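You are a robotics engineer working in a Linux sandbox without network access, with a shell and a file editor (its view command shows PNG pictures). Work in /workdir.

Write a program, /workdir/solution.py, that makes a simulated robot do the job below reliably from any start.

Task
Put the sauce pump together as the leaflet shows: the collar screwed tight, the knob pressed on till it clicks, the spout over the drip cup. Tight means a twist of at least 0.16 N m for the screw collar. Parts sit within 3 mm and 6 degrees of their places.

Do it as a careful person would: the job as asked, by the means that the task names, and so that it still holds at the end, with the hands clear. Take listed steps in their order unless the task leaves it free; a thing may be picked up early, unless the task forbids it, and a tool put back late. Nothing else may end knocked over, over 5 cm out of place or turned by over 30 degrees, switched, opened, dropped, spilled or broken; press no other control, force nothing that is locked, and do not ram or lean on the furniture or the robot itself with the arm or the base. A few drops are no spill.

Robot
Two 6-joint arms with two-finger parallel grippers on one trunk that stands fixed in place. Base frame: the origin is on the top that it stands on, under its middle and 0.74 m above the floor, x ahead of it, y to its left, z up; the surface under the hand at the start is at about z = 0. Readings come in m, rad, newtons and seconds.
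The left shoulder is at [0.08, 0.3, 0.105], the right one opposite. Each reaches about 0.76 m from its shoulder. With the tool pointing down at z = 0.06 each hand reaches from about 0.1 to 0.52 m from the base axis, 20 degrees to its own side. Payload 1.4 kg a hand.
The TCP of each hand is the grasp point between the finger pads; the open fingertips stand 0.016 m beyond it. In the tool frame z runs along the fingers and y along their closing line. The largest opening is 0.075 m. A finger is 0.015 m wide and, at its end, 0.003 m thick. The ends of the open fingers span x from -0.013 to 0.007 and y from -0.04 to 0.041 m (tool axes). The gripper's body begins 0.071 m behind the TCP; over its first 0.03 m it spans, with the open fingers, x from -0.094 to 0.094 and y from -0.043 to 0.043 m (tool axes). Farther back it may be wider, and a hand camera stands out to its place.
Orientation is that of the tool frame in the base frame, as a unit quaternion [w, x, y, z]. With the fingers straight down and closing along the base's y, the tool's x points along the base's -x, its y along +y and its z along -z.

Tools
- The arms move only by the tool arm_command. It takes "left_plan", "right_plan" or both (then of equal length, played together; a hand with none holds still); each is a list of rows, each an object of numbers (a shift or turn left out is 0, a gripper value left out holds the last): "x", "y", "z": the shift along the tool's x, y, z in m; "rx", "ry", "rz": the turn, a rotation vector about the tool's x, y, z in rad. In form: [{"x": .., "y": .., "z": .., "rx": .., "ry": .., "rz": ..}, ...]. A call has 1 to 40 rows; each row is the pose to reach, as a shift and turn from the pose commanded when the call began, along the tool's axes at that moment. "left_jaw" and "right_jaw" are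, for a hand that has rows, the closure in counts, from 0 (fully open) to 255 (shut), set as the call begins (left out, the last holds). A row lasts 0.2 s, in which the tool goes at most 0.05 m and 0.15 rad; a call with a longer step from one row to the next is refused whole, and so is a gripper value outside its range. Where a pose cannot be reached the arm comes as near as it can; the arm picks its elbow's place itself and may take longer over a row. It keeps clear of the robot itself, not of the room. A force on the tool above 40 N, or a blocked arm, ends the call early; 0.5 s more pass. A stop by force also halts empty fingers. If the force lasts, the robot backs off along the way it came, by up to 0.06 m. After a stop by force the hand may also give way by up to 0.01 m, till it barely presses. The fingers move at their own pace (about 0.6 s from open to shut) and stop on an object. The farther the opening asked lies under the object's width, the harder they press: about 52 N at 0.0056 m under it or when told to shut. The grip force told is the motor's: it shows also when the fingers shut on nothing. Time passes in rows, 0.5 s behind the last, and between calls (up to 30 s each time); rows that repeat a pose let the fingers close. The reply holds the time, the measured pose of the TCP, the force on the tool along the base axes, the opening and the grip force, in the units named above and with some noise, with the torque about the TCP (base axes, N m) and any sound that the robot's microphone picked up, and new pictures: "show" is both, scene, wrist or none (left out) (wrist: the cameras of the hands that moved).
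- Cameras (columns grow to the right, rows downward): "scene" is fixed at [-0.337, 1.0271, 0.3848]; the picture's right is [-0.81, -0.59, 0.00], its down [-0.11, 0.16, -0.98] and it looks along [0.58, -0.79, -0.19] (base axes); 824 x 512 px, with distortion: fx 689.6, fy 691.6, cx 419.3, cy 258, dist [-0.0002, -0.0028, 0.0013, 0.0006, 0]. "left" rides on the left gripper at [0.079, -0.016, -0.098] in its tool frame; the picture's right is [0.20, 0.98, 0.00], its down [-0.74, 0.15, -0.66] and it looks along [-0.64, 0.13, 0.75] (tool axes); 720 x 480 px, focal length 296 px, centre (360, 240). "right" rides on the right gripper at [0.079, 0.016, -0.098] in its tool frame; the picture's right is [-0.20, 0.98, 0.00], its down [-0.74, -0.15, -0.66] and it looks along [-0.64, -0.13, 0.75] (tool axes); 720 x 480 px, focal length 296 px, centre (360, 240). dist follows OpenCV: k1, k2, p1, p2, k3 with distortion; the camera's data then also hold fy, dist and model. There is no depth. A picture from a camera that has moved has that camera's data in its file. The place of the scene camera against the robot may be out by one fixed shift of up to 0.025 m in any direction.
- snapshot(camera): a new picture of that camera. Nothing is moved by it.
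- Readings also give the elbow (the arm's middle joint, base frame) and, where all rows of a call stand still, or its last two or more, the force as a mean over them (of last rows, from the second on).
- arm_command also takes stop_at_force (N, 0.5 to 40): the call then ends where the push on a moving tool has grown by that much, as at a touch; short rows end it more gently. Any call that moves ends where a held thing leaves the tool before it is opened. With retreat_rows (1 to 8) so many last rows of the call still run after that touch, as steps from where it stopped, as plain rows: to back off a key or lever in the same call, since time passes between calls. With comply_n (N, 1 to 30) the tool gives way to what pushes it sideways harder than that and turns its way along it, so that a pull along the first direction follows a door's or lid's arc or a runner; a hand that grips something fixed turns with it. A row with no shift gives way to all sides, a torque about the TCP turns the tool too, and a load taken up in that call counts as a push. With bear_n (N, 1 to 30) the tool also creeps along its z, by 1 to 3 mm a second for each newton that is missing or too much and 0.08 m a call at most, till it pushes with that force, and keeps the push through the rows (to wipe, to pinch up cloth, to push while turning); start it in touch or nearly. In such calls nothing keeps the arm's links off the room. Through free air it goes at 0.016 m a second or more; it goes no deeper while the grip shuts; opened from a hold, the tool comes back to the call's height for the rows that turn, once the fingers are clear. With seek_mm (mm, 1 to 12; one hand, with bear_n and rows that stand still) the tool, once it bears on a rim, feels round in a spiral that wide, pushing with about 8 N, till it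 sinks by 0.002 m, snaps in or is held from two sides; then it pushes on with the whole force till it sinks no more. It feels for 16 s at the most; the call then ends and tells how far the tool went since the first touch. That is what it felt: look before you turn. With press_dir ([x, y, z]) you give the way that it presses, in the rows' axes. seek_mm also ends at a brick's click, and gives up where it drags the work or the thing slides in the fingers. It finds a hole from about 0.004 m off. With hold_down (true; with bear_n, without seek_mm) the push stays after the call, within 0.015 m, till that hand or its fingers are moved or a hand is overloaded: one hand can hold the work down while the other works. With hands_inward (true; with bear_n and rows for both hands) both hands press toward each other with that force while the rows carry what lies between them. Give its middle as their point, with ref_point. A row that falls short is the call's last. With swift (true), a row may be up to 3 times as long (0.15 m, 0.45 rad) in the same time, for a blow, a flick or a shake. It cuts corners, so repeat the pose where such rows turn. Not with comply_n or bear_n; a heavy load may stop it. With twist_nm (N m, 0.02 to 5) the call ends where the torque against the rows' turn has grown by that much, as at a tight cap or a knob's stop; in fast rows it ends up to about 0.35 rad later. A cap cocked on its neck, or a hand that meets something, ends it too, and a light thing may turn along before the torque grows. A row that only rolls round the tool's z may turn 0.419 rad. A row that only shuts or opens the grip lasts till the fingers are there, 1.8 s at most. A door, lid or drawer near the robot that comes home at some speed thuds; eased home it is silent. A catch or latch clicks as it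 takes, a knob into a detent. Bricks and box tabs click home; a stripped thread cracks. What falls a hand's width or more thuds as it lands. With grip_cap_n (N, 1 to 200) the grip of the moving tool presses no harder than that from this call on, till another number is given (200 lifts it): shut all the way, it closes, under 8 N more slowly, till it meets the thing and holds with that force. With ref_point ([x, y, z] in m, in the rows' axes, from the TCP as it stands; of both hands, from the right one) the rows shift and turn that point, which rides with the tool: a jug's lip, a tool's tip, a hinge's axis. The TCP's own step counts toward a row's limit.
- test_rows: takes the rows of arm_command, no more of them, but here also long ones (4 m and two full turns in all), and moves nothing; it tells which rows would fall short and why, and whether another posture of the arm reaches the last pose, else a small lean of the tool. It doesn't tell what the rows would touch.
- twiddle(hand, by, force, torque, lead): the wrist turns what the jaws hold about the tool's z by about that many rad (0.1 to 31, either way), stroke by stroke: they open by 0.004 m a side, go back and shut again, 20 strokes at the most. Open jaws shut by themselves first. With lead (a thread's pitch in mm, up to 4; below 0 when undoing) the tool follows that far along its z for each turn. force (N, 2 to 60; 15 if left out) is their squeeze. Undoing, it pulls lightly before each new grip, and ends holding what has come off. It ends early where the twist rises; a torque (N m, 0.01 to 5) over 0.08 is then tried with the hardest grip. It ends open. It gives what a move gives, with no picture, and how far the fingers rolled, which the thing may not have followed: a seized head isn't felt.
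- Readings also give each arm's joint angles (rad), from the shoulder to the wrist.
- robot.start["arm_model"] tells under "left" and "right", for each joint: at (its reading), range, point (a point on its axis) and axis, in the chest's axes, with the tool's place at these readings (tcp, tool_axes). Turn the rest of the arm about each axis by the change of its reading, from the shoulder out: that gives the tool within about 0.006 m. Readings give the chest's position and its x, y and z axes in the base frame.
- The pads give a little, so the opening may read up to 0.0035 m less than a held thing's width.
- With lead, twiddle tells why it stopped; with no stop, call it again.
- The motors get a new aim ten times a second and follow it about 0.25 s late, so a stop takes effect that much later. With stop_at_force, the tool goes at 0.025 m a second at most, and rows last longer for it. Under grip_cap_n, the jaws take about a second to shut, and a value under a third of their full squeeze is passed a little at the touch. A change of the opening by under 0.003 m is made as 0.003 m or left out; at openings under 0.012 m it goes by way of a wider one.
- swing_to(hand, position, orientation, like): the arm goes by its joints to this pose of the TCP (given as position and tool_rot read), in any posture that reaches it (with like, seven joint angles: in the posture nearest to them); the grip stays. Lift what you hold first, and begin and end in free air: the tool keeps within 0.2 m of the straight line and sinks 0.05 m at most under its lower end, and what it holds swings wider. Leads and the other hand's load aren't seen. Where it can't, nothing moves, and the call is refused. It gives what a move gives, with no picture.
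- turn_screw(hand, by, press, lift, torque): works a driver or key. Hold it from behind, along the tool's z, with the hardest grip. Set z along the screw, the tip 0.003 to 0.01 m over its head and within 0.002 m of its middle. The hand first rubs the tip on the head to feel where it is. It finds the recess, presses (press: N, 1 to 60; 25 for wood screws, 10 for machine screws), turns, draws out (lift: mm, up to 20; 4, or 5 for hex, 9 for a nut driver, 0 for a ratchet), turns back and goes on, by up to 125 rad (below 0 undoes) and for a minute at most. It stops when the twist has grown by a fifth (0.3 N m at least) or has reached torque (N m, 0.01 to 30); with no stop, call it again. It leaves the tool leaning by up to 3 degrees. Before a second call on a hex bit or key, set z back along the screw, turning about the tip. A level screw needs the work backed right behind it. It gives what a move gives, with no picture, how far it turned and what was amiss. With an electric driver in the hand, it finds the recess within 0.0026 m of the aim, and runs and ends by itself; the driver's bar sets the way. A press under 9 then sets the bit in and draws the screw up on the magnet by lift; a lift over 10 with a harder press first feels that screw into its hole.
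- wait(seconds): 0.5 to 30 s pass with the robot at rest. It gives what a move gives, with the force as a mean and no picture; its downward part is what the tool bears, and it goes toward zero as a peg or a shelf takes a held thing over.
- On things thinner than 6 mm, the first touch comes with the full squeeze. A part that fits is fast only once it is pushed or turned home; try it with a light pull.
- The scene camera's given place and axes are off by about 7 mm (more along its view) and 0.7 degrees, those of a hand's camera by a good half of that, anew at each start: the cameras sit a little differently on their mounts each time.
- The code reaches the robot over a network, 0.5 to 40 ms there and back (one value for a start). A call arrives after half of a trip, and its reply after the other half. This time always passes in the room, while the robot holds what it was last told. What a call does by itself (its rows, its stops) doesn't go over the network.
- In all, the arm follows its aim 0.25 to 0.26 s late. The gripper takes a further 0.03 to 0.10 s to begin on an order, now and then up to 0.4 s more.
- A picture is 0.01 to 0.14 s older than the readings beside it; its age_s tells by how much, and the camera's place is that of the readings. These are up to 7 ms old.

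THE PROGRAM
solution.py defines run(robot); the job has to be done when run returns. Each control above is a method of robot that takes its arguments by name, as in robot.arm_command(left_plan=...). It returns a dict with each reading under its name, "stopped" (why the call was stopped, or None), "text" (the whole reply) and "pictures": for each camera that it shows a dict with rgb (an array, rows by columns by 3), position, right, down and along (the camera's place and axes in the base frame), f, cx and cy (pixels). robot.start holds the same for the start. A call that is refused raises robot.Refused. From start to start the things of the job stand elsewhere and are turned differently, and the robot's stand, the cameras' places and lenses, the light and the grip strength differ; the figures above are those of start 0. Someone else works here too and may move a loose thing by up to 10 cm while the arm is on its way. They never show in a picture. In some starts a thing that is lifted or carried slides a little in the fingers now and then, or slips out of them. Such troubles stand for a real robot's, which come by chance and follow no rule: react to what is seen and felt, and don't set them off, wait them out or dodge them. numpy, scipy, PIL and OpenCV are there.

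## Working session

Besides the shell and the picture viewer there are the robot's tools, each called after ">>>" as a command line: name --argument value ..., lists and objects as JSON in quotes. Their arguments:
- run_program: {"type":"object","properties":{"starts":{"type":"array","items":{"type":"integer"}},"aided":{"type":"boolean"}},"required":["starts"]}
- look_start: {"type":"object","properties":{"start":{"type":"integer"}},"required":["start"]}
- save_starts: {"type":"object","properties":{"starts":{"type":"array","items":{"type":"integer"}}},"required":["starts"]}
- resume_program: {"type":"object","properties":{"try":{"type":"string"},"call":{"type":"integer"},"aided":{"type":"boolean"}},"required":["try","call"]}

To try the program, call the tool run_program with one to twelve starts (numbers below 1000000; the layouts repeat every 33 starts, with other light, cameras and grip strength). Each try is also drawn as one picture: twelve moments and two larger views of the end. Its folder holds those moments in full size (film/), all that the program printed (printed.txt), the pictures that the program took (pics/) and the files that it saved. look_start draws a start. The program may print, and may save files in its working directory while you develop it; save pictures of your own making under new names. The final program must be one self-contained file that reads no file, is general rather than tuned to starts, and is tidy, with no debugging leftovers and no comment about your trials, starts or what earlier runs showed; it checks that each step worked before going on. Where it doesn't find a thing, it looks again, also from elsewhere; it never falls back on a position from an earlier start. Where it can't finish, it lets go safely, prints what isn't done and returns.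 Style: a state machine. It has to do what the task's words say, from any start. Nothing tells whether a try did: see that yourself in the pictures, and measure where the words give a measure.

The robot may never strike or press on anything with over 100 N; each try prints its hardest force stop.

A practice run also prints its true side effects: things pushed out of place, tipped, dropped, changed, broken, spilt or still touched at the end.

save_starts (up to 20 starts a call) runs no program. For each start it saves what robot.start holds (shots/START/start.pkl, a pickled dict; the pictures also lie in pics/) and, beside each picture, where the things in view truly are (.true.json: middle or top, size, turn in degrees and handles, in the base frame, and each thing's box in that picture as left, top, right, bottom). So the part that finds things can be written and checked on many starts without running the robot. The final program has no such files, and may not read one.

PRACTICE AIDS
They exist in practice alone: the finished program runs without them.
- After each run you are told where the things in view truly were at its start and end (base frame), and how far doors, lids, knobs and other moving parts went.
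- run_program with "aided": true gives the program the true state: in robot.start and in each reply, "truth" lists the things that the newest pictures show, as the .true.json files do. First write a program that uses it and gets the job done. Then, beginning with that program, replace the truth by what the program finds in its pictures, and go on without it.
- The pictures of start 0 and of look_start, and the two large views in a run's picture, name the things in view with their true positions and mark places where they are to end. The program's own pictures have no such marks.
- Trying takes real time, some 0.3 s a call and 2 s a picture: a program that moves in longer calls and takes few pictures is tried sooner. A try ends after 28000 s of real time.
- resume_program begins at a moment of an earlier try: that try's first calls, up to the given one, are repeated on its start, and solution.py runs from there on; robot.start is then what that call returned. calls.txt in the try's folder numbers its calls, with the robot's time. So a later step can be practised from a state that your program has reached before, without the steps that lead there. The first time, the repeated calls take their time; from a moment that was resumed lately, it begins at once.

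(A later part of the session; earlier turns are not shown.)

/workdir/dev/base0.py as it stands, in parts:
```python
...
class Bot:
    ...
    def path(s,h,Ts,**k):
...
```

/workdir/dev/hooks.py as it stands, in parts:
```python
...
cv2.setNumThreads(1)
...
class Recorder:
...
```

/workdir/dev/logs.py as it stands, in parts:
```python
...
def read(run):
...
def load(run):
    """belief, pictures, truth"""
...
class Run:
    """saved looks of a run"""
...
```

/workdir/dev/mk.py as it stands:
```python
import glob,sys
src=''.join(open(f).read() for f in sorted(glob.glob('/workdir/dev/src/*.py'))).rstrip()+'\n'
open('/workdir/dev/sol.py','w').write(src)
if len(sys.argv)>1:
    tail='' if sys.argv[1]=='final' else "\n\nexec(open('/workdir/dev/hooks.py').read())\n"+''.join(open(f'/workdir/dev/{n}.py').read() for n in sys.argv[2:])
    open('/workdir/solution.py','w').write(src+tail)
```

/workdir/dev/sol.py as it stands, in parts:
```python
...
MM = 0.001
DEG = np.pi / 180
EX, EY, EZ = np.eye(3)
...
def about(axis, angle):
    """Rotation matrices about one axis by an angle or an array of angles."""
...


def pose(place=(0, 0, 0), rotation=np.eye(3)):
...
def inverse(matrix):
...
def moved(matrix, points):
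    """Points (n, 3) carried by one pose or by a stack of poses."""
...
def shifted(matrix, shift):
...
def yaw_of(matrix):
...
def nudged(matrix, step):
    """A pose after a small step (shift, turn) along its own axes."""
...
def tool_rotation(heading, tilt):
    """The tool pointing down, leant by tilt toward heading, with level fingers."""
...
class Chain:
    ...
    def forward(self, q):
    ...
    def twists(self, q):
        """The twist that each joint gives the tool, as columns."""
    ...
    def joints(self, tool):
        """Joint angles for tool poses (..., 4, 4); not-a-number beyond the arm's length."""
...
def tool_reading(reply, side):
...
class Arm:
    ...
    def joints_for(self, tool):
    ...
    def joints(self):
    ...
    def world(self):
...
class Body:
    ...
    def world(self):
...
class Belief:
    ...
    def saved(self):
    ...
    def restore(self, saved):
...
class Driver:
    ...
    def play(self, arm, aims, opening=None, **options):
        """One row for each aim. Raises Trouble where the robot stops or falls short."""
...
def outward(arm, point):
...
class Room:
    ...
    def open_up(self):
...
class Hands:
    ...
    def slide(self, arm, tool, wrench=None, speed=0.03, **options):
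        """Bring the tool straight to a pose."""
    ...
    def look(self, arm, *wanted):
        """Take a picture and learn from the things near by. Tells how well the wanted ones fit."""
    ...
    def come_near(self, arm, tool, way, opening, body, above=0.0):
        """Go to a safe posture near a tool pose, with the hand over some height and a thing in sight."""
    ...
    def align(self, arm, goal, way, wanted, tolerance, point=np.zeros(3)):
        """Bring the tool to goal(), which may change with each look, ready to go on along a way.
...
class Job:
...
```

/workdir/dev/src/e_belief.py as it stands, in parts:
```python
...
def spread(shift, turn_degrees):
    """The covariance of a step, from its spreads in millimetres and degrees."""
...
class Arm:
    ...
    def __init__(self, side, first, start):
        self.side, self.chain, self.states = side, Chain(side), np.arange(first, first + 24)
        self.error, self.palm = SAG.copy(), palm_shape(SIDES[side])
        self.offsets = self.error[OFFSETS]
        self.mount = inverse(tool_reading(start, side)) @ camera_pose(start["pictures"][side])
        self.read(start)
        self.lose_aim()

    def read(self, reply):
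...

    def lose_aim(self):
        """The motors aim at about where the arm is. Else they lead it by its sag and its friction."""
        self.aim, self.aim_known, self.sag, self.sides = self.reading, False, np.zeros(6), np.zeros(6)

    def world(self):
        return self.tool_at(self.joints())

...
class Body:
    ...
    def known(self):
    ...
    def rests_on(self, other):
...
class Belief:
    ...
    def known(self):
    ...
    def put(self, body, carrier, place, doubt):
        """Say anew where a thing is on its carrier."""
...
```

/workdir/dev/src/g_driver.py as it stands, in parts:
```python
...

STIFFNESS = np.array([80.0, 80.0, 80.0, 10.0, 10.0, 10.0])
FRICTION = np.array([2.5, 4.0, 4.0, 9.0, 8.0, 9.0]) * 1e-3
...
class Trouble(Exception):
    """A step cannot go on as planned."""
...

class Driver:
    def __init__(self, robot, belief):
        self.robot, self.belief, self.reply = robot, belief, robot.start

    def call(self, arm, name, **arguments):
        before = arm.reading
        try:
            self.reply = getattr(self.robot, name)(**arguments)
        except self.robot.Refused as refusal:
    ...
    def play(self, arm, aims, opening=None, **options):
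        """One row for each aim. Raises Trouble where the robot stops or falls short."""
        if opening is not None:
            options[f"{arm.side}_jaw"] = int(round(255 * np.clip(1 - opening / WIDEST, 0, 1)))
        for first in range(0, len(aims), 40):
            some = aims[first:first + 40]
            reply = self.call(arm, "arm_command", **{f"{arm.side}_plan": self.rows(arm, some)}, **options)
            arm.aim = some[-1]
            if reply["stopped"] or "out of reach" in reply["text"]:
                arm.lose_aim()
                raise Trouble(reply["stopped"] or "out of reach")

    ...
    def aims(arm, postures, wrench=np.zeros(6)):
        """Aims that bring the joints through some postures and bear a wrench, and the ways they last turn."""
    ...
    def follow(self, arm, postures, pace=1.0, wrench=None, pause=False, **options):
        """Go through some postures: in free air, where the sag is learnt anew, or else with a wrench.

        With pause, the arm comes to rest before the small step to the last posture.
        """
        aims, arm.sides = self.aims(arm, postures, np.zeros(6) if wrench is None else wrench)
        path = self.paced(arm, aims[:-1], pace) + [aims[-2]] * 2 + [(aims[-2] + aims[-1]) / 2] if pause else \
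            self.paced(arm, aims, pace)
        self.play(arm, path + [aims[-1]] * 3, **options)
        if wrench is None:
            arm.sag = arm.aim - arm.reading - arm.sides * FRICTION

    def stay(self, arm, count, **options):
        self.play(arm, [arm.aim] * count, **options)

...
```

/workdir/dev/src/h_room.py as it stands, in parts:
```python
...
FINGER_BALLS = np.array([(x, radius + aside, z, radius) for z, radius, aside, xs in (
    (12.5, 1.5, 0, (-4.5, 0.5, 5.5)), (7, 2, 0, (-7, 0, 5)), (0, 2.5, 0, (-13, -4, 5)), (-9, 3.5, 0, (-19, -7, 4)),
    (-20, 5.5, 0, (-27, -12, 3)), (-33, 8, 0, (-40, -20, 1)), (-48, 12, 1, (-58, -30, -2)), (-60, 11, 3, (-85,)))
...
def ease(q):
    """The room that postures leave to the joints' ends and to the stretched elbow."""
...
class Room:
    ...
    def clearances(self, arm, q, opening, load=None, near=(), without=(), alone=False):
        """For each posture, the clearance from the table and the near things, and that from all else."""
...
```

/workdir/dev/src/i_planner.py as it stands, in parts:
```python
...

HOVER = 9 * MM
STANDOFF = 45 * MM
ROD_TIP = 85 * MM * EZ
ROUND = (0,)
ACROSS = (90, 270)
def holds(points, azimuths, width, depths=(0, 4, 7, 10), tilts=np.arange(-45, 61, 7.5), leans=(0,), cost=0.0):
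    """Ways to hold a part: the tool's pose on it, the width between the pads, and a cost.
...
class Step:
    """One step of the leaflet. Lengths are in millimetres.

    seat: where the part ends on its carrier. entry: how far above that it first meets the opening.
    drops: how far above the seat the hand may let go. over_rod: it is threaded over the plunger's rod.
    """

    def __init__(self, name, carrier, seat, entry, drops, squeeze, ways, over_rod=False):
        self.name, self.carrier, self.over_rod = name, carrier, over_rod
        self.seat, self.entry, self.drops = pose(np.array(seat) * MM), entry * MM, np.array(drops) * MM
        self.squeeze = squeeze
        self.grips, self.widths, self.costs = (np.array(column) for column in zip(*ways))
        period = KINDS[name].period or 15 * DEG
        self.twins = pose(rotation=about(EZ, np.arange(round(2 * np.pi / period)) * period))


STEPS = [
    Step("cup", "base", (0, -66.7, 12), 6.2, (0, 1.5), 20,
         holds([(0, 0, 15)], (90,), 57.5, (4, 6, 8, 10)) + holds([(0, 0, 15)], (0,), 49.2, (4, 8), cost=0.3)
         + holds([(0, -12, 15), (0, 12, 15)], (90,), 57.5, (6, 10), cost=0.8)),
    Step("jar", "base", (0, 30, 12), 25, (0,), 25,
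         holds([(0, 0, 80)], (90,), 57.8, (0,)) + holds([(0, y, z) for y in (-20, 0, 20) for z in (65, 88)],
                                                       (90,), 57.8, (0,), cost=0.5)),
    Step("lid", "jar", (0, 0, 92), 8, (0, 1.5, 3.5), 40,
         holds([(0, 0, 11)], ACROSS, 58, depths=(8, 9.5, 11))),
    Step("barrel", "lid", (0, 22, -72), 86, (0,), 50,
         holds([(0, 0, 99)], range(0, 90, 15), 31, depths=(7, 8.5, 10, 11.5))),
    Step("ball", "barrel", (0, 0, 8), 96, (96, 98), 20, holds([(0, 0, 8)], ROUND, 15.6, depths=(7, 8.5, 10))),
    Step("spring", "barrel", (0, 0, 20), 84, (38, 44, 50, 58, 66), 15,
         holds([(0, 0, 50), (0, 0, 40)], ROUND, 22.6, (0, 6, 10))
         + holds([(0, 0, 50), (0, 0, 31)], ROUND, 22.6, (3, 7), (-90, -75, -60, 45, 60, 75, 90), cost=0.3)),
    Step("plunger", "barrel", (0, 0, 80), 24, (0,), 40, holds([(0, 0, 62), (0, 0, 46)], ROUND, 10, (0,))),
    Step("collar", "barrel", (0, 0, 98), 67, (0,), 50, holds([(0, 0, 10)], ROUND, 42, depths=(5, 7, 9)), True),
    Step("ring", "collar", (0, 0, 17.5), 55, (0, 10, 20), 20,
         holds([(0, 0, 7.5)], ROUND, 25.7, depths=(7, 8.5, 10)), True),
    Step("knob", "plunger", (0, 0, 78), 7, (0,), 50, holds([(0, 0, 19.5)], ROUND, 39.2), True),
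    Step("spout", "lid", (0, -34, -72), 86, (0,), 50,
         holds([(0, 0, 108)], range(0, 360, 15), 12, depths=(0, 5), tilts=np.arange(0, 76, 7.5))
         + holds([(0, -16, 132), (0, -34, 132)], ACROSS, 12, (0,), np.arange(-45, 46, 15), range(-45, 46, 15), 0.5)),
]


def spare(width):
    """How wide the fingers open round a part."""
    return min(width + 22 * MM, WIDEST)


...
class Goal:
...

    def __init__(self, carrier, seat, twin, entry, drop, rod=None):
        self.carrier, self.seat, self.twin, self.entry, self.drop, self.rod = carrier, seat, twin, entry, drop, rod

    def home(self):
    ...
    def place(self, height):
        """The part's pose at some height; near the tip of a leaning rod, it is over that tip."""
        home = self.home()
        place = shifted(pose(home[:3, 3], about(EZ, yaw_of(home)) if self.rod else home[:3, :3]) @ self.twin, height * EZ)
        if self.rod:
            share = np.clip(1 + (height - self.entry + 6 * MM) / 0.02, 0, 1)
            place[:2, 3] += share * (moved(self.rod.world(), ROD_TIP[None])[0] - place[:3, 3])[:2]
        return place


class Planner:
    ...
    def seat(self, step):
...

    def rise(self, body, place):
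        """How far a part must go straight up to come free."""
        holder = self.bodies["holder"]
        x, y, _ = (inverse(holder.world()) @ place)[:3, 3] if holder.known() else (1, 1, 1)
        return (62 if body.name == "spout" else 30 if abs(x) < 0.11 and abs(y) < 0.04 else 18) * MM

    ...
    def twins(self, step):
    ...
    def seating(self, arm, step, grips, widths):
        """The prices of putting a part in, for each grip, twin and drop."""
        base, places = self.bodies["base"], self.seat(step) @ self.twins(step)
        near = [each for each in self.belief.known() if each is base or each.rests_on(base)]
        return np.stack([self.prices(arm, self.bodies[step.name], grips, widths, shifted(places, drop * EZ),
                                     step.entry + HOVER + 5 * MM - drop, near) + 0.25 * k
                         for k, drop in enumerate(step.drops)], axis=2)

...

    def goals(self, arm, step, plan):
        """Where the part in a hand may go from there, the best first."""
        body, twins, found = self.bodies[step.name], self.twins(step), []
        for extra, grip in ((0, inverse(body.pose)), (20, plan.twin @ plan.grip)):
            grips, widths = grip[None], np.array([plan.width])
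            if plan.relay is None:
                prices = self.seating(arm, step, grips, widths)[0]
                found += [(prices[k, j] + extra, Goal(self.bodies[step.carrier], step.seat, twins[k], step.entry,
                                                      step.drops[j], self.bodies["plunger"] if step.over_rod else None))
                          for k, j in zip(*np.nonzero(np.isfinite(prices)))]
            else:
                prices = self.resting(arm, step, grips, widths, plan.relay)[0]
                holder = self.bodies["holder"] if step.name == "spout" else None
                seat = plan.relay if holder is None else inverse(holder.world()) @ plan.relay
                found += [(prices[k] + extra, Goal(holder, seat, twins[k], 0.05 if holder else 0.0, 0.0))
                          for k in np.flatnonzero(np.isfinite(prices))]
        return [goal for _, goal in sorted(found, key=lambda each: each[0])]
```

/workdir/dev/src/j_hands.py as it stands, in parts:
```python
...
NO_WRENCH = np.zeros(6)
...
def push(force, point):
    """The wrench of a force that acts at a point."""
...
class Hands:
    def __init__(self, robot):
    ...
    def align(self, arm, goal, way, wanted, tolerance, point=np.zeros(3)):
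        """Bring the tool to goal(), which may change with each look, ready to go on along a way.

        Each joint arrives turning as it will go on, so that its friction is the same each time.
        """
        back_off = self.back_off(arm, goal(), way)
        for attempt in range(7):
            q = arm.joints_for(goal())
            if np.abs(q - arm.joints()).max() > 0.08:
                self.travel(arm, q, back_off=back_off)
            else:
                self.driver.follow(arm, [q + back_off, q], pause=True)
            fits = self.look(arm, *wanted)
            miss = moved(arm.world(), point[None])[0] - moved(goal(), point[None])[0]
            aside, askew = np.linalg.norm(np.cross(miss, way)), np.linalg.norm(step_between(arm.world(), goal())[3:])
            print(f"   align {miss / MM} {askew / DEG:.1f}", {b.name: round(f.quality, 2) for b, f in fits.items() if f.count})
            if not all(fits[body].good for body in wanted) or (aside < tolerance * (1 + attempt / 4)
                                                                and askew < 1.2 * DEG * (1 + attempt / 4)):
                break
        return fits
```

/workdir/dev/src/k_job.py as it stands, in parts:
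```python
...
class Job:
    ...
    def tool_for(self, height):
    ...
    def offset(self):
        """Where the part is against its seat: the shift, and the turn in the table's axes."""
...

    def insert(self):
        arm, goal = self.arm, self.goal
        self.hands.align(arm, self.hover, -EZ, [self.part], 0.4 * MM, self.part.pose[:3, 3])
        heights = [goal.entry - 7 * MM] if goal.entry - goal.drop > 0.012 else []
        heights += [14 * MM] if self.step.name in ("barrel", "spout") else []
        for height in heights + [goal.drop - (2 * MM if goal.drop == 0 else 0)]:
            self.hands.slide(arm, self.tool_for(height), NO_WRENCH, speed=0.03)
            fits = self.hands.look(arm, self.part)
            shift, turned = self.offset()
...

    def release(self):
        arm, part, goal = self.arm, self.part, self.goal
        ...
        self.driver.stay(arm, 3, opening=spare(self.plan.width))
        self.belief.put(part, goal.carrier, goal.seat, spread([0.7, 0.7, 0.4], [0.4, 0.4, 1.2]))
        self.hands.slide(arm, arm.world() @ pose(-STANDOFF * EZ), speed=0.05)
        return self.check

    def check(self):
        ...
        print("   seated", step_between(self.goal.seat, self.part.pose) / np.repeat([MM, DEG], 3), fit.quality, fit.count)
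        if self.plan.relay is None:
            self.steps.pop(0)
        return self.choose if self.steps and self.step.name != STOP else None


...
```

```bash
cd /workdir/dev; cat > devrun.py <<'EOF'
import sys as _sys, glob as _glob, os as _os
_look=Hands.look;_choose=Job.choose
def _state(B):
    cov,err,bodies=B.saved()
    return cov.astype(np.float32),err,[(getattr(c,'name',None) or getattr(c,'side',None),p) for c,p in bodies],[(a.reading,a.opening,a.aim,a.sag,a.sides) for a in B.arms.values()]
_lf=open('looks.pkl','wb');_sf=open('states.pkl','wb')
def _logged(self,arm,*wanted):
    before=_state(self.belief);fits=_look(self,arm,*wanted)
    _pk.dump((self.driver.robot.n,arm.side,[b.name for b in wanted],before,(None,)+_state(self.belief)[1:]),_lf);_lf.flush()
    return fits
def choose(self):
    _pk.dump((self.driver.robot.n,len(self.steps),(self.belief.covariance,)+_state(self.belief)[1:]),_sf);_sf.flush();return _choose(self)
Hands.look=_logged;Job.choose=choose
def _all(path):
    f=open(path,'rb');out=[]
    while True:
        try: out.append(_pk.load(f))
        except EOFError: return out
def _job(robot):
    """a fresh job, or the one of resume.txt (RUN CALL) if the try is resumed"""
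    if robot.start.get('clock',1)==0: return Job(Recorder(robot))
    run,n=open('/workdir/dev/resume.txt').read().split();d=_glob.glob(f'/workdir/runs/{run}*')[0];n=int(n)
    L=_all(d+'/log.pkl');st=dict(L[0][2]);st['pictures']={c:dict(p,rgb=np.zeros((480,720,3),np.uint8)) for c,p in st['pictures'].items()}
    class P:
        start=st;Refused=robot.Refused
        def __getattr__(s,k): return getattr(robot,k)
    job=Job(Recorder(P()));B=job.belief
    if _os.path.exists(d+'/states.pkl'): _,left,(cov,err,bodies,arms)=[x for x in _all(d+'/states.pkl') if x[0]==n][0]
    else: left=11;cov,err,bodies,arms=[x for x in _all(d+'/looks.pkl') if x[0]==n][0][3]
    B.restore((cov.astype(float),err,[(B.bodies.get(c) or B.arms.get(c),p) for c,p in bodies]))
    for a,x in zip(B.arms.values(),arms): a.reading,a.opening,a.aim,a.sag,a.sides=x;a.aim_known=True
    job.room.open_up();job.steps=job.steps[-left:];job.surveys=1;job.begin=job.choose
    return job
STOP='collar'
def run(robot):
    t=_time.process_time()
    try: main(_job(robot))
    except Exception: _tb.print_exc(file=_sys.stdout)
    print('cpu %.0f s, %d MB'%(_time.process_time()-t,_rs.getrusage(0).ru_maxrss//1024))
def main(job): job.run()
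EOF
cat > touch.py <<'EOF'
def main(job):
    H=job.hands;B=job.belief;arm=B.arms['left'];D=job.driver;cup=B.bodies['cup'];out=[]
    for (x,y),tilt,op in (((.235,.135),0,.03),((.235,.135),30,.03)):
        R=tool_rotation(outward(arm,np.array([x,y,0])),tilt*DEG);low=max((R@np.array([c,0,.014]))[2]*-1 for c in (-.006,.007))
        at=lambda h:pose([x,y,low+h],R)
        H.come_near(arm,at(.02),-EZ,op,cup);H.look(arm);H.align(arm,lambda:at(.012),-EZ,[],.001)
        aim0=arm.aim.copy();q0=arm.joints()
        for h in (8,5,3,2,1,0,-1,-2,-3,-5,-7,-10,-13,-16):
            q=arm.joints_for(at(h*MM));D.play(arm,[aim0+q-q0]*4);r=D.reply
            print(tilt,h,'pos',(arm.world()-at(0))[:3,3]/MM,'lag',(arm.aim-arm.reading)*1e3,r['left_mean force'],r['left_ft_torque'])
            out.append((arm.aim,arm.reading,r['left_mean force'],r['left_ft_torque']))
            if h in (-3,-10): H.look(arm);print('  seen',(arm.world()-at(0))[:3,3]/MM)
        H.slide(arm,at(.04))
    _pk.dump(out,open('out.pkl','wb'))
EOF
echo "016 85" > resume.txt; python mk.py dev devrun touch
```

```text
(no output)
```

>>> resume_program --try "016_start10" --call 84 --aided true

```text
start 10: the program ran to its end; ended at 140 s after 22 calls; force stops 1, the hardest at 48 N; side effects: none; picture: runs/017_start10/film.png
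truly, at the start (base frame, m): pump base middle [0.342, 0.039, 0.019], turned 88.0 degrees; sauce jar middle [0.378, 0.386, 0.05], turned -114.0 degrees; drip cup middle [0.166, 0.113, 0.01], turned -132.0 degrees; pump lid middle [0.399, 0.233, 0.007], turned -94.0 degrees; pump barrel middle [0.225, 0.257, 0.052], turned 118.0 degrees; valve ball middle [0.464, 0.165, 0.008], turned 14.0 degrees; pump spring middle [0.42, 0.135, 0.031], turned -14.0 degrees; pump plunger middle [0.519, -0.239, 0.043], turned 122.0 degrees; portion ring middle [0.398, -0.38, 0.007], turned -154.0 degrees; pump spout middle [0.38, -0.292, 0.077], turned -94.0 degrees; screw collar middle [0.135, -0.235, 0.009], turned -93.0 degrees; pump knob middle [0.178, -0.098, 0.014], turned -76.0 degrees; drying holder middle [0.401, -0.218, 0.029], turned -92.0 degrees; leaflet middle [0.602, 0.073, 0.133], turned -89.0 degrees
truly, at the end (base frame, m): pump base middle [0.342, 0.039, 0.019], turned 88.0 degrees; sauce jar middle [0.378, 0.386, 0.05], turned -114.0 degrees; drip cup middle [0.166, 0.113, 0.01], turned -132.0 degrees; pump lid middle [0.399, 0.233, 0.007], turned -94.0 degrees; pump barrel middle [0.225, 0.257, 0.052], turned 118.0 degrees; valve ball middle [0.464, 0.165, 0.008], turned 14.0 degrees; pump spring middle [0.42, 0.135, 0.031], turned -14.0 degrees; pump plunger middle [0.519, -0.239, 0.043], turned 122.0 degrees; portion ring middle [0.398, -0.38, 0.007], turned -154.0 degrees; pump spout middle [0.38, -0.292, 0.077], turned -94.0 degrees; screw collar middle [0.135, -0.235, 0.009], turned -93.0 degrees; pump knob middle [0.178, -0.098, 0.014], turned -76.0 degrees; drying holder middle [0.401, -0.218, 0.029], turned -92.0 degrees; leaflet middle [0.602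, 0.073, 0.133], turned -89.0 degrees
   align [ 0.11 -0.16 -0.02] 0.2 {'base': np.float64(0.42), 'lid': np.float64(0.6), 'barrel': np.float64(0.66), 'cup': np.float64(0.37), 'knob': np.float64(0.48)}
0 8 pos [0.02 0.02 7.94] lag [-1.   -0.93  5.72 -9.49  6.83  1.39] [0.0, 0.48, 1.16] [0.0, 0.05, -0.04]
0 5 pos [ 0.04 -0.03  5.39] lag [-1.76  1.35  5.25 -9.44  6.02  1.31] [0.08, 0.09, 1.43] [-0.01, 0.06, 0.0]
0 3 pos [-0.45  0.6   3.53] lag [-1.41  4.41  2.23 -9.48  6.03  1.66] [-0.17, 0.31, 1.42] [0.0, 0.08, -0.01]
0 2 pos [-0.06  0.82  2.37] lag [  0.97   1.86   3.93 -10.5    6.86   1.48] [0.09, 0.13, 1.6] [-0.04, 0.02, -0.01]
0 1 pos [0.05 0.93 2.2 ] lag [  1.49   3.29   5.84 -13.84   6.87   2.  ] [0.19, -0.38, 4.83] [-0.03, 0.09, -0.05]
0 0 pos [-0.33  0.65  2.02] lag [ -0.52   5.01   7.42 -17.13   6.84   1.87] [0.86, -0.73, 9.03] [-0.03, 0.15, -0.06]
0 -1 pos [-0.43  0.85  2.04] lag [  0.06   7.62   8.85 -21.17   6.83   0.56] [1.97, -1.5, 13.14] [-0.08, 0.16, -0.01]
0 -2 pos [-0.42  0.96  1.85] lag [  0.34   9.36  10.42 -24.47   6.84   0.84] [3.1, -1.95, 17.3] [-0.06, 0.21, -0.01]
0 -3 pos [-1.09  0.58  1.39] lag [ -3.28   8.67  13.02 -29.     5.76  -0.86] [3.24, -1.82, 20.38] [-0.11, 0.27, 0.02]
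  seen [-0.93  0.38  2.04]
0 -5 pos [-0.68  1.01  1.62] lag [ -0.24  11.86  17.87 -38.95   6.77   0.3 ] [1.85, -0.68, 22.99] [-0.17, 0.3, 0.0]
0 -7 pos [-2.29  1.77  0.42] lag [ -2.76  15.24  16.84 -45.74   6.53  -0.31] [2.26, -0.3, 26.25] [-0.16, 0.28, 0.0]
0 -10 pos [-2.93  2.92 -1.57] lag [ -1.48  17.59  17.89 -53.63   6.35   1.  ] [3.89, -1.7, 30.16] [-0.21, 0.36, -0.02]
  seen [-3.38  4.58 -2.25]
0 -13 pos [-3.86  4.48 -3.  ] lag [ -2.22  22.22  23.06 -65.26   6.89   0.26] [4.71, -1.9, 38.01] [-0.25, 0.42, 0.02]
Traceback (most recent call last):
  File "solution.py", line 2092, in run
    try: main(_job(robot))
         ~~~~^^^^^^^^^^^^^
  File "solution.py", line 2104, in main
    q=arm.joints_for(at(h*MM));D.play(arm,[aim0+q-q0]*4);r=D.reply
                               ~~~~~~^^^^^^^^^^^^^^^^^^^
  File "solution.py", line 1269, in play
    raise Trouble(reply["stopped"] or "out of reach")
<run_path>.Trouble: stopped in row 2 (left hand): the force on the tool passed its limit at 48 N (the readings are from after the stop); the commanded pose is now the measured one
cpu 1 s, 160 MB
```

```bash
cd /workdir/dev; python - <<'EOF'
from logs import *
L=read('017_start10');B=Belief(L[0][2]);a=B.arms['left']
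R=Run('016');aim=a.chain.forward(R.looks[85][3][3][0][2])
X=[];Y=[]
for name,k,r in L[1:]:
    if name=='arm_command':
        row=k['left_plan'][-1];aim=nudged(aim,np.array([row[c] for c in ('x','y','z','rx','ry','rz')]))
        a.read(r)
        if 'left_mean force' in r and not r['stopped']:
            F=np.array(r['left_mean force']);M=np.array(r['left_ft_torque']);p=tool_reading(r,'left')[:3,3]
            tau=-a.chain.twists(a.reading).T@np.r_[F,M+np.cross(p,F)];X.append(a.chain.joints(aim)-a.reading);Y.append(tau);print(X[-1]*1e3,tau,np.array(r['left_joint angles'])[[0,1,3,4,5,6]]-a.reading)
X=np.array(X)[4:];Y=np.array(Y)[4:]
for j in range(6): print(j,np.polyfit(X[:,j],Y[:,j],1),np.corrcoef(X[:,j],Y[:,j])[0,1])
print(a.reading,L[-1][2]['text'][-600:])
EOF
```

```text
[-2.78  1.55  4.11 -7.89  8.89  8.87] [ 0.05  0.29  0.15 -0.17 -0.01  0.05] [-0. -0.  0. -0. -0.  0.]
[-0.33 -0.32  5.62 -9.54  9.14  6.76] [-0.01  0.12  0.01 -0.17  0.04  0.04] [-0.  0. -0. -0.  0.  0.]
[-1.   -0.93  5.72 -9.49  6.83  1.39] [ 0.04  0.19  0.07 -0.16 -0.02  0.05] [ 0. -0.  0.  0.  0.  0.]
[-1.76  1.35  5.25 -9.44  6.02  1.31] [ 0.03  0.28  0.24 -0.09  0.04  0.  ] [-0.  0. -0.  0.  0.  0.]
[-1.41  4.41  2.23 -9.48  6.03  1.66] [ 0.01  0.23  0.09 -0.19  0.05  0.01] [-0.  0. -0.  0.  0.  0.]
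[  0.97   1.86   3.93 -10.5    6.86   1.48] [ 0.03  0.37  0.31 -0.05  0.03  0.01] [ 0. -0.  0. -0.  0.  0.]
[  1.49   3.29   5.84 -13.84   6.87   2.  ] [-0.08  1.06  1.01 -0.13  0.13  0.04] [ 0.  0.  0. -0.  0.  0.]
[ -0.52   5.01   7.42 -17.13   6.84   1.87] [-0.04  2.02  2.02 -0.16  0.16  0.05] [ 0.  0. -0. -0.  0.  0.]
[  0.06   7.62   8.85 -21.17   6.83   0.56] [0.07 3.07 3.29 0.04 0.19 0.  ] [ 0.  0.  0. -0.  0.  0.]
[  0.34   9.36  10.42 -24.47   6.84   0.84] [0.19 4.04 4.42 0.1  0.15 0.01] [ 0.  0. -0. -0.  0.  0.]
[ -3.28   8.67  13.02 -29.     5.76  -0.86] [ 0.27  4.72  4.98 -0.03  0.21 -0.01] [-0.  0.  0. -0. -0. -0.]
[ -0.24  11.86  17.87 -38.95   6.77   0.3 ] [ 0.2   5.15  4.85 -0.56  0.32  0.01] [ 0. -0.  0. -0.  0.  0.]
[ -2.76  15.24  16.84 -45.74   6.53  -0.31] [ 0.33  5.84  5.43 -0.7   0.22  0.03] [-0. -0.  0.  0.  0. -0.]
[ -1.48  17.59  17.89 -53.63   6.35   1.  ] [ 0.35  6.84  6.84 -0.39  0.31  0.05] [ 0.  0.  0. -0.  0.  0.]
[ -2.22  22.22  23.06 -65.26   6.89   0.26] [ 0.5   8.6   8.5  -0.57  0.35  0.02] [ 0.  0. -0.  0. -0. -0.]
0 [-84.3   0.1] -0.7041963402062065
1 [413.37  -0.21] 0.9700694462779059
2 [393.56  -0.76] 0.9658513543542204
3 [10.76  0.08] 0.7394100205196037
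4 [17.04  0.08] 0.06304531600827161
5 [11.1   0.01] 0.5354100869535954
[0.77 0.12 2.14 0.85 1.55 0.07] ]
right_wrist_force: [-1.0, -0.2, 0.6]
right_ft_torque: [-0.02, -0.01, 0.0]
right_opening: 0.075
right_grasp_force: 0.0
right_joint angles: [-0.101, -0.278, 0.0, 1.658, 1.456, 1.525, 0.639]
right_elbow: [0.008, -0.295, 0.3591]
left joints allow a turn about the tool's z of: [2.269, -2.094]
chest position: [0.0, 0.0, 0.1051]
chest axes: [[1.0, 0.0, 0.0001], [0.0, 1.0, 0.0001], [-0.0001, -0.0001, 1.0]]
stops so far: 1, the hardest at 48 N
stopped in row 2 (left hand): the force on the tool passed its limit at 48 N (the readings are from after the stop); the commanded pose is now the measured one
```

```bash
cd /workdir/dev; python - <<'EOF'
s=open('touch.py').read()
s=s.replace("(((.235,.135),0,.03),((.235,.135),30,.03))","(((.27,.15),30,.03),((.245,.145),-12,.03))").replace("(8,5,3,2,1,0,-1,-2,-3,-5,-7,-10,-13,-16)","(8,4,3,2,1,0,-1,-2,-4,-6,-9,-13,-18,-24) if tilt>0 else (8,4,3,2,1,0,-1,-2,-4,-6)").replace("(-3,-10)","(-4,-18)")
s=s.replace("out.append((arm.aim","F=np.array(r['left_mean force']);print('      tau',-arm.chain.twists(arm.reading).T@np.r_[F,r['left_ft_torque']+np.cross(r['left_position'],F)]);out.append((arm.aim")
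open('touch.py','w').write(s)
EOF
python mk.py dev devrun touch
```

```text
(no output)
```

>>> resume_program --try "016_start10" --call 84

```text
start 10: the program ran to its end; ended at 139 s after 19 calls; force stops 1, the hardest at 42 N; side effects: none; picture: runs/018_start10/film.png
truly, at the start (base frame, m): pump base middle [0.342, 0.039, 0.019], turned 88.0 degrees; sauce jar middle [0.378, 0.386, 0.05], turned -114.0 degrees; drip cup middle [0.166, 0.113, 0.01], turned -132.0 degrees; pump lid middle [0.399, 0.233, 0.007], turned -94.0 degrees; pump barrel middle [0.225, 0.257, 0.052], turned 118.0 degrees; valve ball middle [0.464, 0.165, 0.008], turned 14.0 degrees; pump spring middle [0.42, 0.135, 0.031], turned -14.0 degrees; pump plunger middle [0.519, -0.239, 0.043], turned 122.0 degrees; portion ring middle [0.398, -0.38, 0.007], turned -154.0 degrees; pump spout middle [0.38, -0.292, 0.077], turned -94.0 degrees; screw collar middle [0.135, -0.235, 0.009], turned -93.0 degrees; pump knob middle [0.178, -0.098, 0.014], turned -76.0 degrees; drying holder middle [0.401, -0.218, 0.029], turned -92.0 degrees; leaflet middle [0.602, 0.073, 0.133], turned -89.0 degrees
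truly, at the end (base frame, m): pump base middle [0.342, 0.039, 0.019], turned 88.0 degrees; sauce jar middle [0.378, 0.386, 0.05], turned -114.0 degrees; drip cup middle [0.166, 0.113, 0.01], turned -132.0 degrees; pump lid middle [0.399, 0.233, 0.007], turned -94.0 degrees; pump barrel middle [0.225, 0.257, 0.052], turned 118.0 degrees; valve ball middle [0.464, 0.165, 0.008], turned 14.0 degrees; pump spring middle [0.42, 0.135, 0.031], turned -14.0 degrees; pump plunger middle [0.519, -0.239, 0.043], turned 122.0 degrees; portion ring middle [0.398, -0.38, 0.007], turned -154.0 degrees; pump spout middle [0.38, -0.292, 0.077], turned -94.0 degrees; screw collar middle [0.135, -0.235, 0.009], turned -93.0 degrees; pump knob middle [0.178, -0.098, 0.014], turned -76.0 degrees; drying holder middle [0.401, -0.218, 0.029], turned -92.0 degrees; leaflet middle [0.602, 0.073, 0.133], turned -89.0 degrees
.15] 0.3 {'base': np.float64(0.37), 'lid': np.float64(0.59), 'cup': np.float64(0.39), 'ball': np.float64(0.58)}
   align [ 0.13 -0.15 -0.46] 0.3 {'base': np.float64(0.39), 'lid': np.float64(0.59), 'cup': np.float64(0.38), 'ball': np.float64(0.58)}
30 8 pos [ 0.75 -0.02  7.97] lag [-0.51 -0.44  0.8  -6.65  4.21 13.12] [-0.35, 0.27, 1.74] [0.05, 0.04, -0.05]
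      tau [-0.05  0.32  0.35 -0.01  0.02  0.05]
30 4 pos [-0.5   0.05  4.57] lag [ -5.69   5.2   -0.35 -11.88  -2.02   3.14] [0.24, 0.49, 1.34] [-0.02, 0.03, -0.08]
      tau [ 0.06  0.3   0.38  0.08 -0.02  0.07]
30 3 pos [-0.17  0.05  3.63] lag [ -4.81   4.17   0.36 -11.56  -1.56   3.89] [-0.05, 0.58, 1.54] [0.07, 0.04, -0.06]
      tau [ 0.05  0.26  0.28 -0.03 -0.06  0.09]
30 2 pos [-0.15  0.14  3.58] lag [ -4.39   6.51   2.79 -16.32  -1.34   4.25] [-0.61, 0.77, 1.04] [0.04, 0.0, -0.02]
      tau [ 0.04  0.15 -0.01 -0.15 -0.06  0.05]
30 1 pos [-0.09 -0.73  2.02] lag [ -8.34   4.65   0.59 -10.1   -3.41   3.46] [0.26, 0.61, 1.4] [0.02, 0.1, -0.04]
      tau [ 0.13  0.23  0.3  -0.   -0.05  0.04]
30 0 pos [ 0.2  -0.34  1.57] lag [ -5.4    4.02   4.08 -15.13  -1.87   3.39] [-1.91, 1.12, 5.68] [-0.01, 0.14, -0.08]
      tau [-0.15  1.07  0.94 -0.11  0.18  0.01]
30 -1 pos [-0.07 -0.53  1.21] lag [ -6.98   6.05   5.41 -18.5   -2.7    2.04] [-2.88, 3.33, 12.58] [-0.01, 0.15, -0.12]
      tau [0.12 2.53 2.39 0.01 0.02 0.09]
30 -2 pos [-0.15 -0.63  1.23] lag [ -7.62   8.55   8.2  -23.79  -3.03   1.5 ] [-2.99, 4.4, 14.64] [-0.05, 0.2, -0.06]
      tau [ 0.38  2.95  2.78  0.01 -0.08  0.04]
30 -4 pos [-0.35  0.17  0.18] lag [ -6.03  11.79  11.09 -32.39  -3.33   3.17] [-5.52, 4.79, 20.59] [0.0, 0.2, -0.08]
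      tau [ 0.05  4.13  3.82 -0.02  0.1   0.02]
  seen [ 0.01 -0.09  1.34]
30 -6 pos [-0.75  0.07 -0.61] lag [ -6.07  14.73  15.15 -43.03  -1.52   4.62] [-7.43, 6.46, 26.94] [0.0, 0.24, -0.12]
      tau [ 0.05  5.36  4.85 -0.1   0.13  0.05]
Traceback (most recent call last):
  File "solution.py", line 2092, in run
    try: main(_job(robot))
         ~~~~^^^^^^^^^^^^^
  File "solution.py", line 2104, in main
    q=arm.joints_for(at(h*MM));D.play(arm,[aim0+q-q0]*4);r=D.reply
                               ~~~~~~^^^^^^^^^^^^^^^^^^^
  File "solution.py", line 1269, in play
    raise Trouble(reply["stopped"] or "out of reach")
<run_path>.Trouble: stopped in row 3 (left hand): the force on the tool passed its limit at 42 N (the readings are from after the stop); the commanded pose is now the measured one
cpu 1 s, 163 MB
```

```bash
cd /workdir/dev
python - <<'EOF'
p='src/h_room.py';s=open(p).read()
s=s.replace("(12.5, 1.5, 0, (-4.5, 0.5, 5.5)), (7, 2, 0, (-7, 0, 5))","(14.7, 1.5, 0, (-6, 0, 5.8)), (8, 2, 0, (-8, -1, 5))")
open(p,'w').write(s)
p='src/g_driver.py';s=open(p).read()
s=s.replace("STIFFNESS = np.array([80.0, 80.0, 80.0, 10.0, 10.0, 10.0])","STIFFNESS = np.array([380.0, 380.0, 380.0, 10.0, 10.0, 10.0])\nLATE_ROWS = np.array([0, 0, 0, 0.6, 0.6, 0.6])")
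s=s.replace('''        self.play(arm, path + [aims[-1]] * 3, **options)
''','''        path = np.array([arm.aim] + path + [aims[-1]] * 3)
        if pace < 0.5:
            path += LATE_ROWS * np.gradient(path, axis=0)
        self.play(arm, path[1:], **options)
''')
s=s.replace('''class Driver:''','''class Stopped(Trouble):
    """The robot has ended a motion early."""


class Driver:''').replace('''                arm.lose_aim()
                raise Trouble(reply["stopped"] or "out of reach")''','''                arm.aim, arm.aim_known, arm.sides = arm.reading, False, np.zeros(6)
                raise Stopped(reply["stopped"] or "out of reach")''').replace("Raises Trouble where","Raises Stopped where")
s=s.replace('''    def stay(self''','''    def force(self, arm):
        return np.array(self.reply.get(f"{arm.side}_mean force", self.reply[f"{arm.side}_wrist_force"]))

    def stay(self''')
open(p,'w').write(s)
p='src/e_belief.py';s=open(p).read()
s=s.replace("        self.lose_aim()\n","        self.aim, self.aim_known, self.sag, self.sides = self.reading, False, np.zeros(6), np.zeros(6)\n")
s=s.replace(s[s.index("    def lose_aim"):s.index("    def world(self):\n        return self.tool_at")],"")
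open(p,'w').write(s)
p='src/i_planner.py';s=open(p).read()
old=s[s.index("STEPS = ["):s.index("def spare(")]
s=s.replace(old,'''STEPS = [
    Step("cup", "base", (0, -66.7, 12.8), 5.4, (0, 1.5), 30,
         holds([(0, 0, 15)], (90,), 57.5, (8, 10, 12)) + holds([(0, 0, 15)], (0,), 49.2, (8, 11), cost=0.3)
         + holds([(0, -12, 15), (0, 12, 15)], (90,), 57.5, (8, 11), cost=0.8)),
    Step("jar", "base", (0, 30, 12.8), 24.2, (0,), 30,
         holds([(0, 0, 80)], (90,), 57.8, (0,)) + holds([(0, y, z) for y in (-20, 0, 20) for z in (65, 88)],
                                                       (90,), 57.8, (0,), cost=0.5)),
    Step("lid", "jar", (0, 0, 92), 8, (0, 2, 3.5, 5), 40, holds([(0, 0, 11)], ACROSS, 58, (10, 11.5, 13))),
    Step("barrel", "lid", (0, 22, -72), 86, (0, 3, 5, 6.5), 50,
         holds([(0, 0, 89)], range(0, 90, 15), 48, (10, 11.5, 13)), key=10),
    Step("ball", "barrel", (0, 0, 8), 96, (96, 98), 20, holds([(0, 0, 8)], ROUND, 15.6, (9.5, 11, 12.5))),
    Step("spring", "barrel", (0, 0, 20), 84, (38, 44, 50, 58, 66), 15,
         holds([(0, 0, 50), (0, 0, 40)], ROUND, 22.6, (0, 6, 10))
         + holds([(0, 0, 50), (0, 0, 31)], ROUND, 22.6, (3, 7), (-90, -75, -60, 45, 60, 75, 90), cost=0.3)),
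    Step("plunger", "barrel", (0, 0, 80), 24, (0,), 40, holds([(0, 0, 62), (0, 0, 46)], ROUND, 10, (0,))),
    Step("collar", "barrel", (0, 0, 98), 67, (0,), 50, holds([(0, 0, 10)], ROUND, 42, (8, 9.5, 11)), over_rod=True),
    Step("ring", "collar", (0, 0, 17.5), 55, (0, 10, 20), 20,
         holds([(0, 0, 7.5)], ROUND, 25.7, (10, 11.5, 13)), over_rod=True),
    Step("knob", "plunger", (0, 0, 78), 7, (0,), 50, holds([(0, 0, 19.5)], ROUND, 39.2), over_rod=True),
    Step("spout", "lid", (0, -34, -72), 86, (0,), 50,
         holds([(0, 0, 108)], range(0, 360, 15), 12, (0, 5), np.arange(0, 76, 7.5))
         + holds([(0, -16, 132), (0, -34, 132)], ACROSS, 12, (0,), np.arange(-45, 46, 15), range(-45, 46, 15), 0.5),
         key=10),
]


''')
s=s.replace("squeeze, ways, over_rod=False):","squeeze, ways, key=0, over_rod=False):").replace("        self.squeeze = squeeze\n","        self.squeeze, self.key = squeeze, key * MM\n")
s=s.replace('''    drops: how far above the seat the hand may let go. over_rod''','''    drops: how far above the seat the hand may let go. key: how far above it a square key enters.
    over_rod''')
s=s.replace("HOVER = 9 * MM","HOVER = 6 * MM").replace("step.entry + HOVER + 5 * MM - drop","step.entry + HOVER + 8 * MM - drop")
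s=s.replace('''    def __init__(self, carrier, seat, twin, entry, drop, rod=None):
        self.carrier, self.seat, self.twin, self.entry, self.drop, self.rod = carrier, seat, twin, entry, drop, rod
''','''    def __init__(self, carrier, seat, twin, entry, drop=0.0, key=0.0, rod=None):
        self.carrier, self.seat, self.twin, self.drop, self.key, self.rod = carrier, seat, twin, drop, key, rod
        self.entry = entry if rod is None else self.tip()[2] - self.home()[2, 3]

    def tip(self):
        return moved(self.rod.world(), ROD_TIP[None])[0]
''').replace("(moved(self.rod.world(), ROD_TIP[None])[0] - place[:3, 3])","(self.tip() - place[:3, 3])")
s=s.replace("step.drops[j], self.bodies[\"plunger\"] if step.over_rod else None))","step.drops[j], step.key, rod))").replace("0.05 if holder else 0.0, 0.0))","0.05 if holder else 0.0))")
s=s.replace('''        body, twins, found = self.bodies[step.name], self.twins(step), []
''','''        body, twins, found = self.bodies[step.name], self.twins(step), []
        rod = self.bodies["plunger"] if step.over_rod else None
''')
s=s.replace('''    def goals(self''','''    def sweep(self, arm, body, opening):
        """How far the hand can turn about a seated part's axis: clockwise (below zero) and back."""
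        axis, angles = pose(body.world()[:3, 3]), np.arange(-240, 241, 5) * DEG
        q = arm.joints_for(axis @ pose(rotation=about(EZ, angles)) @ inverse(axis) @ arm.world())
        fine = ease(q) > min(0.06, ease(arm.joints()) - 0.01)
        fine[fine] = self.room.clearances(arm, q[fine], opening, near=self.assembly())[1] > 8 * MM
        return angles[~fine & (angles < 0)].max(initial=angles[0]) + 5 * DEG, \\
            angles[~fine & (angles > 0)].min(initial=angles[-1]) - 5 * DEG

    def goals(self''')
s=s.replace('''        base, places = self.bodies["base"], self.seat(step) @ self.twins(step)
        near = [each for each in self.belief.known() if each is base or each.rests_on(base)]
''','''        places, near = self.seat(step) @ self.twins(step), self.assembly()
''')
s=s.replace('''    def rise(self, body''','''    def assembly(self):
        return [body for body in self.belief.known() if body.name == "base" or body.rests_on(self.bodies["base"])]

    def rise(self, body''')
open(p,'w').write(s)

p='src/k_job.py';s=open(p).read()
old=s[s.index("    def insert(self):"):s.index("    def release(self):")]
s=s.replace(old,'''    def lower(self, height, speed, straight=False, **options):
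        """Lower the part to some height. Tells whether it got there without bearing on anything."""
        arm, before = self.arm, self.offset()[0][2]
        tool = shifted(arm.world(), (height - before) * EZ) if straight else self.tool_for(height)
        try:
            self.hands.slide(arm, tool, NO_WRENCH, speed, **options)
        except Stopped as stop:
            print("   ", stop)
        shift, turned = self.offset()
        bearing = self.driver.force(arm)[2] - self.free_force
        print(f"   to {height / MM:.1f}:", shift / MM, turned / DEG, f"{bearing:.1f} N")
        return bearing < 6 and shift[2] < height + 2 * MM

    def enter(self, height):
        """From just over an opening at some height, go slowly a little way into it."""
        self.lower(height + 1.5 * MM, 0.005, straight=True)
        self.lower(max(height - 2.5 * MM, self.goal.drop - MM), 0.003, straight=True)
        fits = self.hands.look(self.arm, self.part)
        shift, turned = self.offset()
        print("   seen", shift / MM, turned / DEG, {b.name: round(float(f.quality), 2) for b, f in fits.items() if f.count})
        return self.driver.force(self.arm)[2] - self.free_force < 5 or height < 2 * MM

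    def insert(self):
        arm, goal = self.arm, self.goal
        for attempt in range(5):
            self.hands.align(arm, self.hover, -EZ, [self.part], 0.4 * MM, self.part.pose[:3, 3])
            self.free_force = self.driver.force(arm)[2]
            if self.enter(goal.entry):
                break
            self.hands.slide(arm, shifted(arm.world(), 0.01 * EZ), NO_WRENCH)
        else:
            raise Trouble("it does not go in")
        if goal.key:
            self.lower(goal.key + 4 * MM, 0.015, stop_at_force=12)
            for attempt in range(5):
                self.hands.look(arm, self.part)
                self.lower(goal.key + 4 * MM, 0.01)
                if self.enter(goal.key):
                    break
                self.lower(goal.key + 6 * MM, 0.01)
        if self.offset()[0][2] > goal.drop + 8 * MM:
            self.lower(goal.drop + 5 * MM, 0.012, stop_at_force=12)
        for _ in range(8):
            if not self.lower(max(self.offset()[0][2] - 2.5 * MM, goal.drop if goal.drop else -0.02), 0.005) or (
                    goal.drop and self.offset()[0][2] < goal.drop + MM):
                break
            if self.driver.force(arm)[2] - self.free_force > 2.5:
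                break
        self.hands.look(arm, self.part)
        print("   down", *(x / y for x, y in zip(self.offset(), (MM, DEG))))
        if self.plan.relay is None and self.step.name == "collar":
            return self.screw
        if self.plan.relay is None and self.step.name == "knob":
            return self.press
        return self.release

    def screw(self):
        arm, part, total = self.arm, self.part, 0.0
        for stroke in range(30):
            low, high = self.planner.sweep(arm, part, 0.06)
            print("   sweep", low / DEG, high / DEG)
            axis, start = pose(self.goal.home()[:3, 3]), arm.world()
            turned = lambda angle: axis @ pose(rotation=about(EZ, angle)) @ inverse(axis) @ start
            peak = 0
            for angle in np.arange(0, low, -3 * DEG)[1:]:
                tool = turned(angle)
                tool[2, 3] = arm.world()[2, 3]
                self.hands.slide(arm, tool, push(-5 * EZ, axis[:3, 3]), 0.005)
                lag = arm.aim - arm.reading - arm.sag - arm.sides * FRICTION
                rate = (arm.joints_for(turned(angle - 0.01)) - arm.joints_for(turned(angle))) / 0.01
                twist = (STIFFNESS * lag * rate)[3:].sum()
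                print(f"   {(total + angle) / DEG:.0f} z {self.offset()[0][2] / MM:.1f} twist {twist:.2f}", self.driver.reply[f"{arm.side}_ft_torque"], self.driver.force(arm), lag * 1e3)
                peak = twist
                if twist > 0.3:
                    break
            total += angle
            self.hands.look(arm, part, self.bodies["base"])
            print("   base yaw", yaw_of(self.bodies["base"].world()) / DEG, self.offset()[0] / MM)
            if peak > 0.3:
                return self.release
            self.hands.slide(arm, arm.world(), NO_WRENCH)
            self.driver.stay(arm, 3, opening=0.058)
            z = arm.world()[2, 3]
            tools = np.array([turned(a) for a in np.linspace(angle, high, 12)[1:]])
            tools[:, 2, 3] = z
            self.driver.follow(arm, arm.joints_for(tools), 0.45)
            self.driver.stay(arm, 3, opening=0.0)
        raise Trouble("never tight")

    def press(self):
        arm, start = self.arm, self.arm.world()
        for force in (3, 5, 7, 9, 11, 13, 15, 17, 19, 21, 23, 25, 27):
            for _ in range(3):
                tool = shifted(start, (arm.world()[2, 3] - start[2, 3]) * EZ)
                self.hands.slide(arm, tool, push(-force * EZ, self.part.world()[:3, 3]), 0.005)
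                print(f"   press {force}", *(x / y for x, y in zip(self.offset(), (MM, DEG))), self.driver.force(arm), [l for l in self.driver.reply["text"].splitlines() if "sound" in l or "click" in l])
                if "click" in self.driver.reply["text"]:
                    self.hands.look(arm, self.part)
                    self.hands.slide(arm, start, NO_WRENCH, 0.01)
                    return self.release
        self.hands.slide(arm, start, NO_WRENCH, 0.01)
        return self.release

''')
s=s.replace('''        self.belief.put(part, goal.carrier, goal.seat, spread([0.7, 0.7, 0.4], [0.4, 0.4, 1.2]))''','''        self.belief.put(part, goal.carrier, goal.seat, spread([0.7, 0.7, 0.4], [0.4, 0.4, 1.2])
                        if part.name not in ("spring", "plunger", "collar", "ring", "knob") else spread([0.7, 0.7, 6], [2, 2, 0.1]))''')
s=s.replace('''        if self.plan.relay is None:
            self.steps.pop(0)''','''        if self.plan.relay is None:
            self.steps.pop(0)''')
open(p,'w').write(s)
p='src/j_hands.py';s=open(p).read()
s=s.replace("round(f.quality, 2)","round(float(f.quality), 2)")
open(p,'w').write(s)
EOF
sed -i "s/^STOP=.*/STOP=None/" devrun.py; python mk.py dev devrun; OMP_NUM_THREADS=1 python t_plan.py 10 0 3 5 7 11 14 20
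```

```text
10 6s cup l0.7/7 jar l0.1/7 lid l5.4/0* bar l1.8/22 bal l1.7/14 spr l1.1/14 plu r0.3/22 col l2.8/45 rin r2.3/29 kno l0.6/29 spo r5.5/14*
0 10s cup l1.3/7 jar l0.0/7 lid l5.5/7* bar l1.7/22 bal l1.1/14 spr l4.1/-45 plu r0.6/29 col r1.3/29 rin r1.8/29 kno l0.6/29 spo r6.9/29*
3 5s cup l0.6/0 jar l0.1/7 lid l2.0/14 bar l1.9/22 bal l1.7/22 spr l1.7/37 plu l0.3/22 col l1.0/22 rin l2.4/22 kno r1.7/45 spo r1.9/29
5 4s cup r1.1/-7 jar r1.0/29 lid l5.1/7* bar r2.1/29 bal r1.5/22 spr r1.9/29 plu r0.4/22 col r1.3/29 rin r1.8/29 kno r0.9/29 spo r2.7/45
7 4s cup l0.7/7 jar l0.3/14 lid l1.4/7 bar l1.7/22 bal l1.1/14 spr l0.8/14 plu l0.1/14 col l3.1/-29 rin l1.5/22 kno l0.7/29 spo l2.8/29
11 4s cup r0.9/0 jar r0.2/14 lid l3.5/29 bar r2.1/29 bal r3.4/37 spr r1.0/22 plu r0.5/29 col r1.4/29 rin r1.9/29 kno r0.9/29 spo r1.4/29
14 6s cup l1.6/0 jar l0.6/22 lid l1.6/7 bar l1.7/22 bal l1.1/14 spr l0.8/14 plu l1.2/22 col l1.1/22 rin l1.5/22 kno l0.7/29 spo r2.7/14
20 5s cup l0.7/0 jar l0.8/22 lid l3.2/-22 bar r2.5/29 bal r1.6/22 spr l1.3/29 plu r0.5/29 col l2.6/45 rin r2.0/29 kno r1.0/37 spo r0.7/29
```

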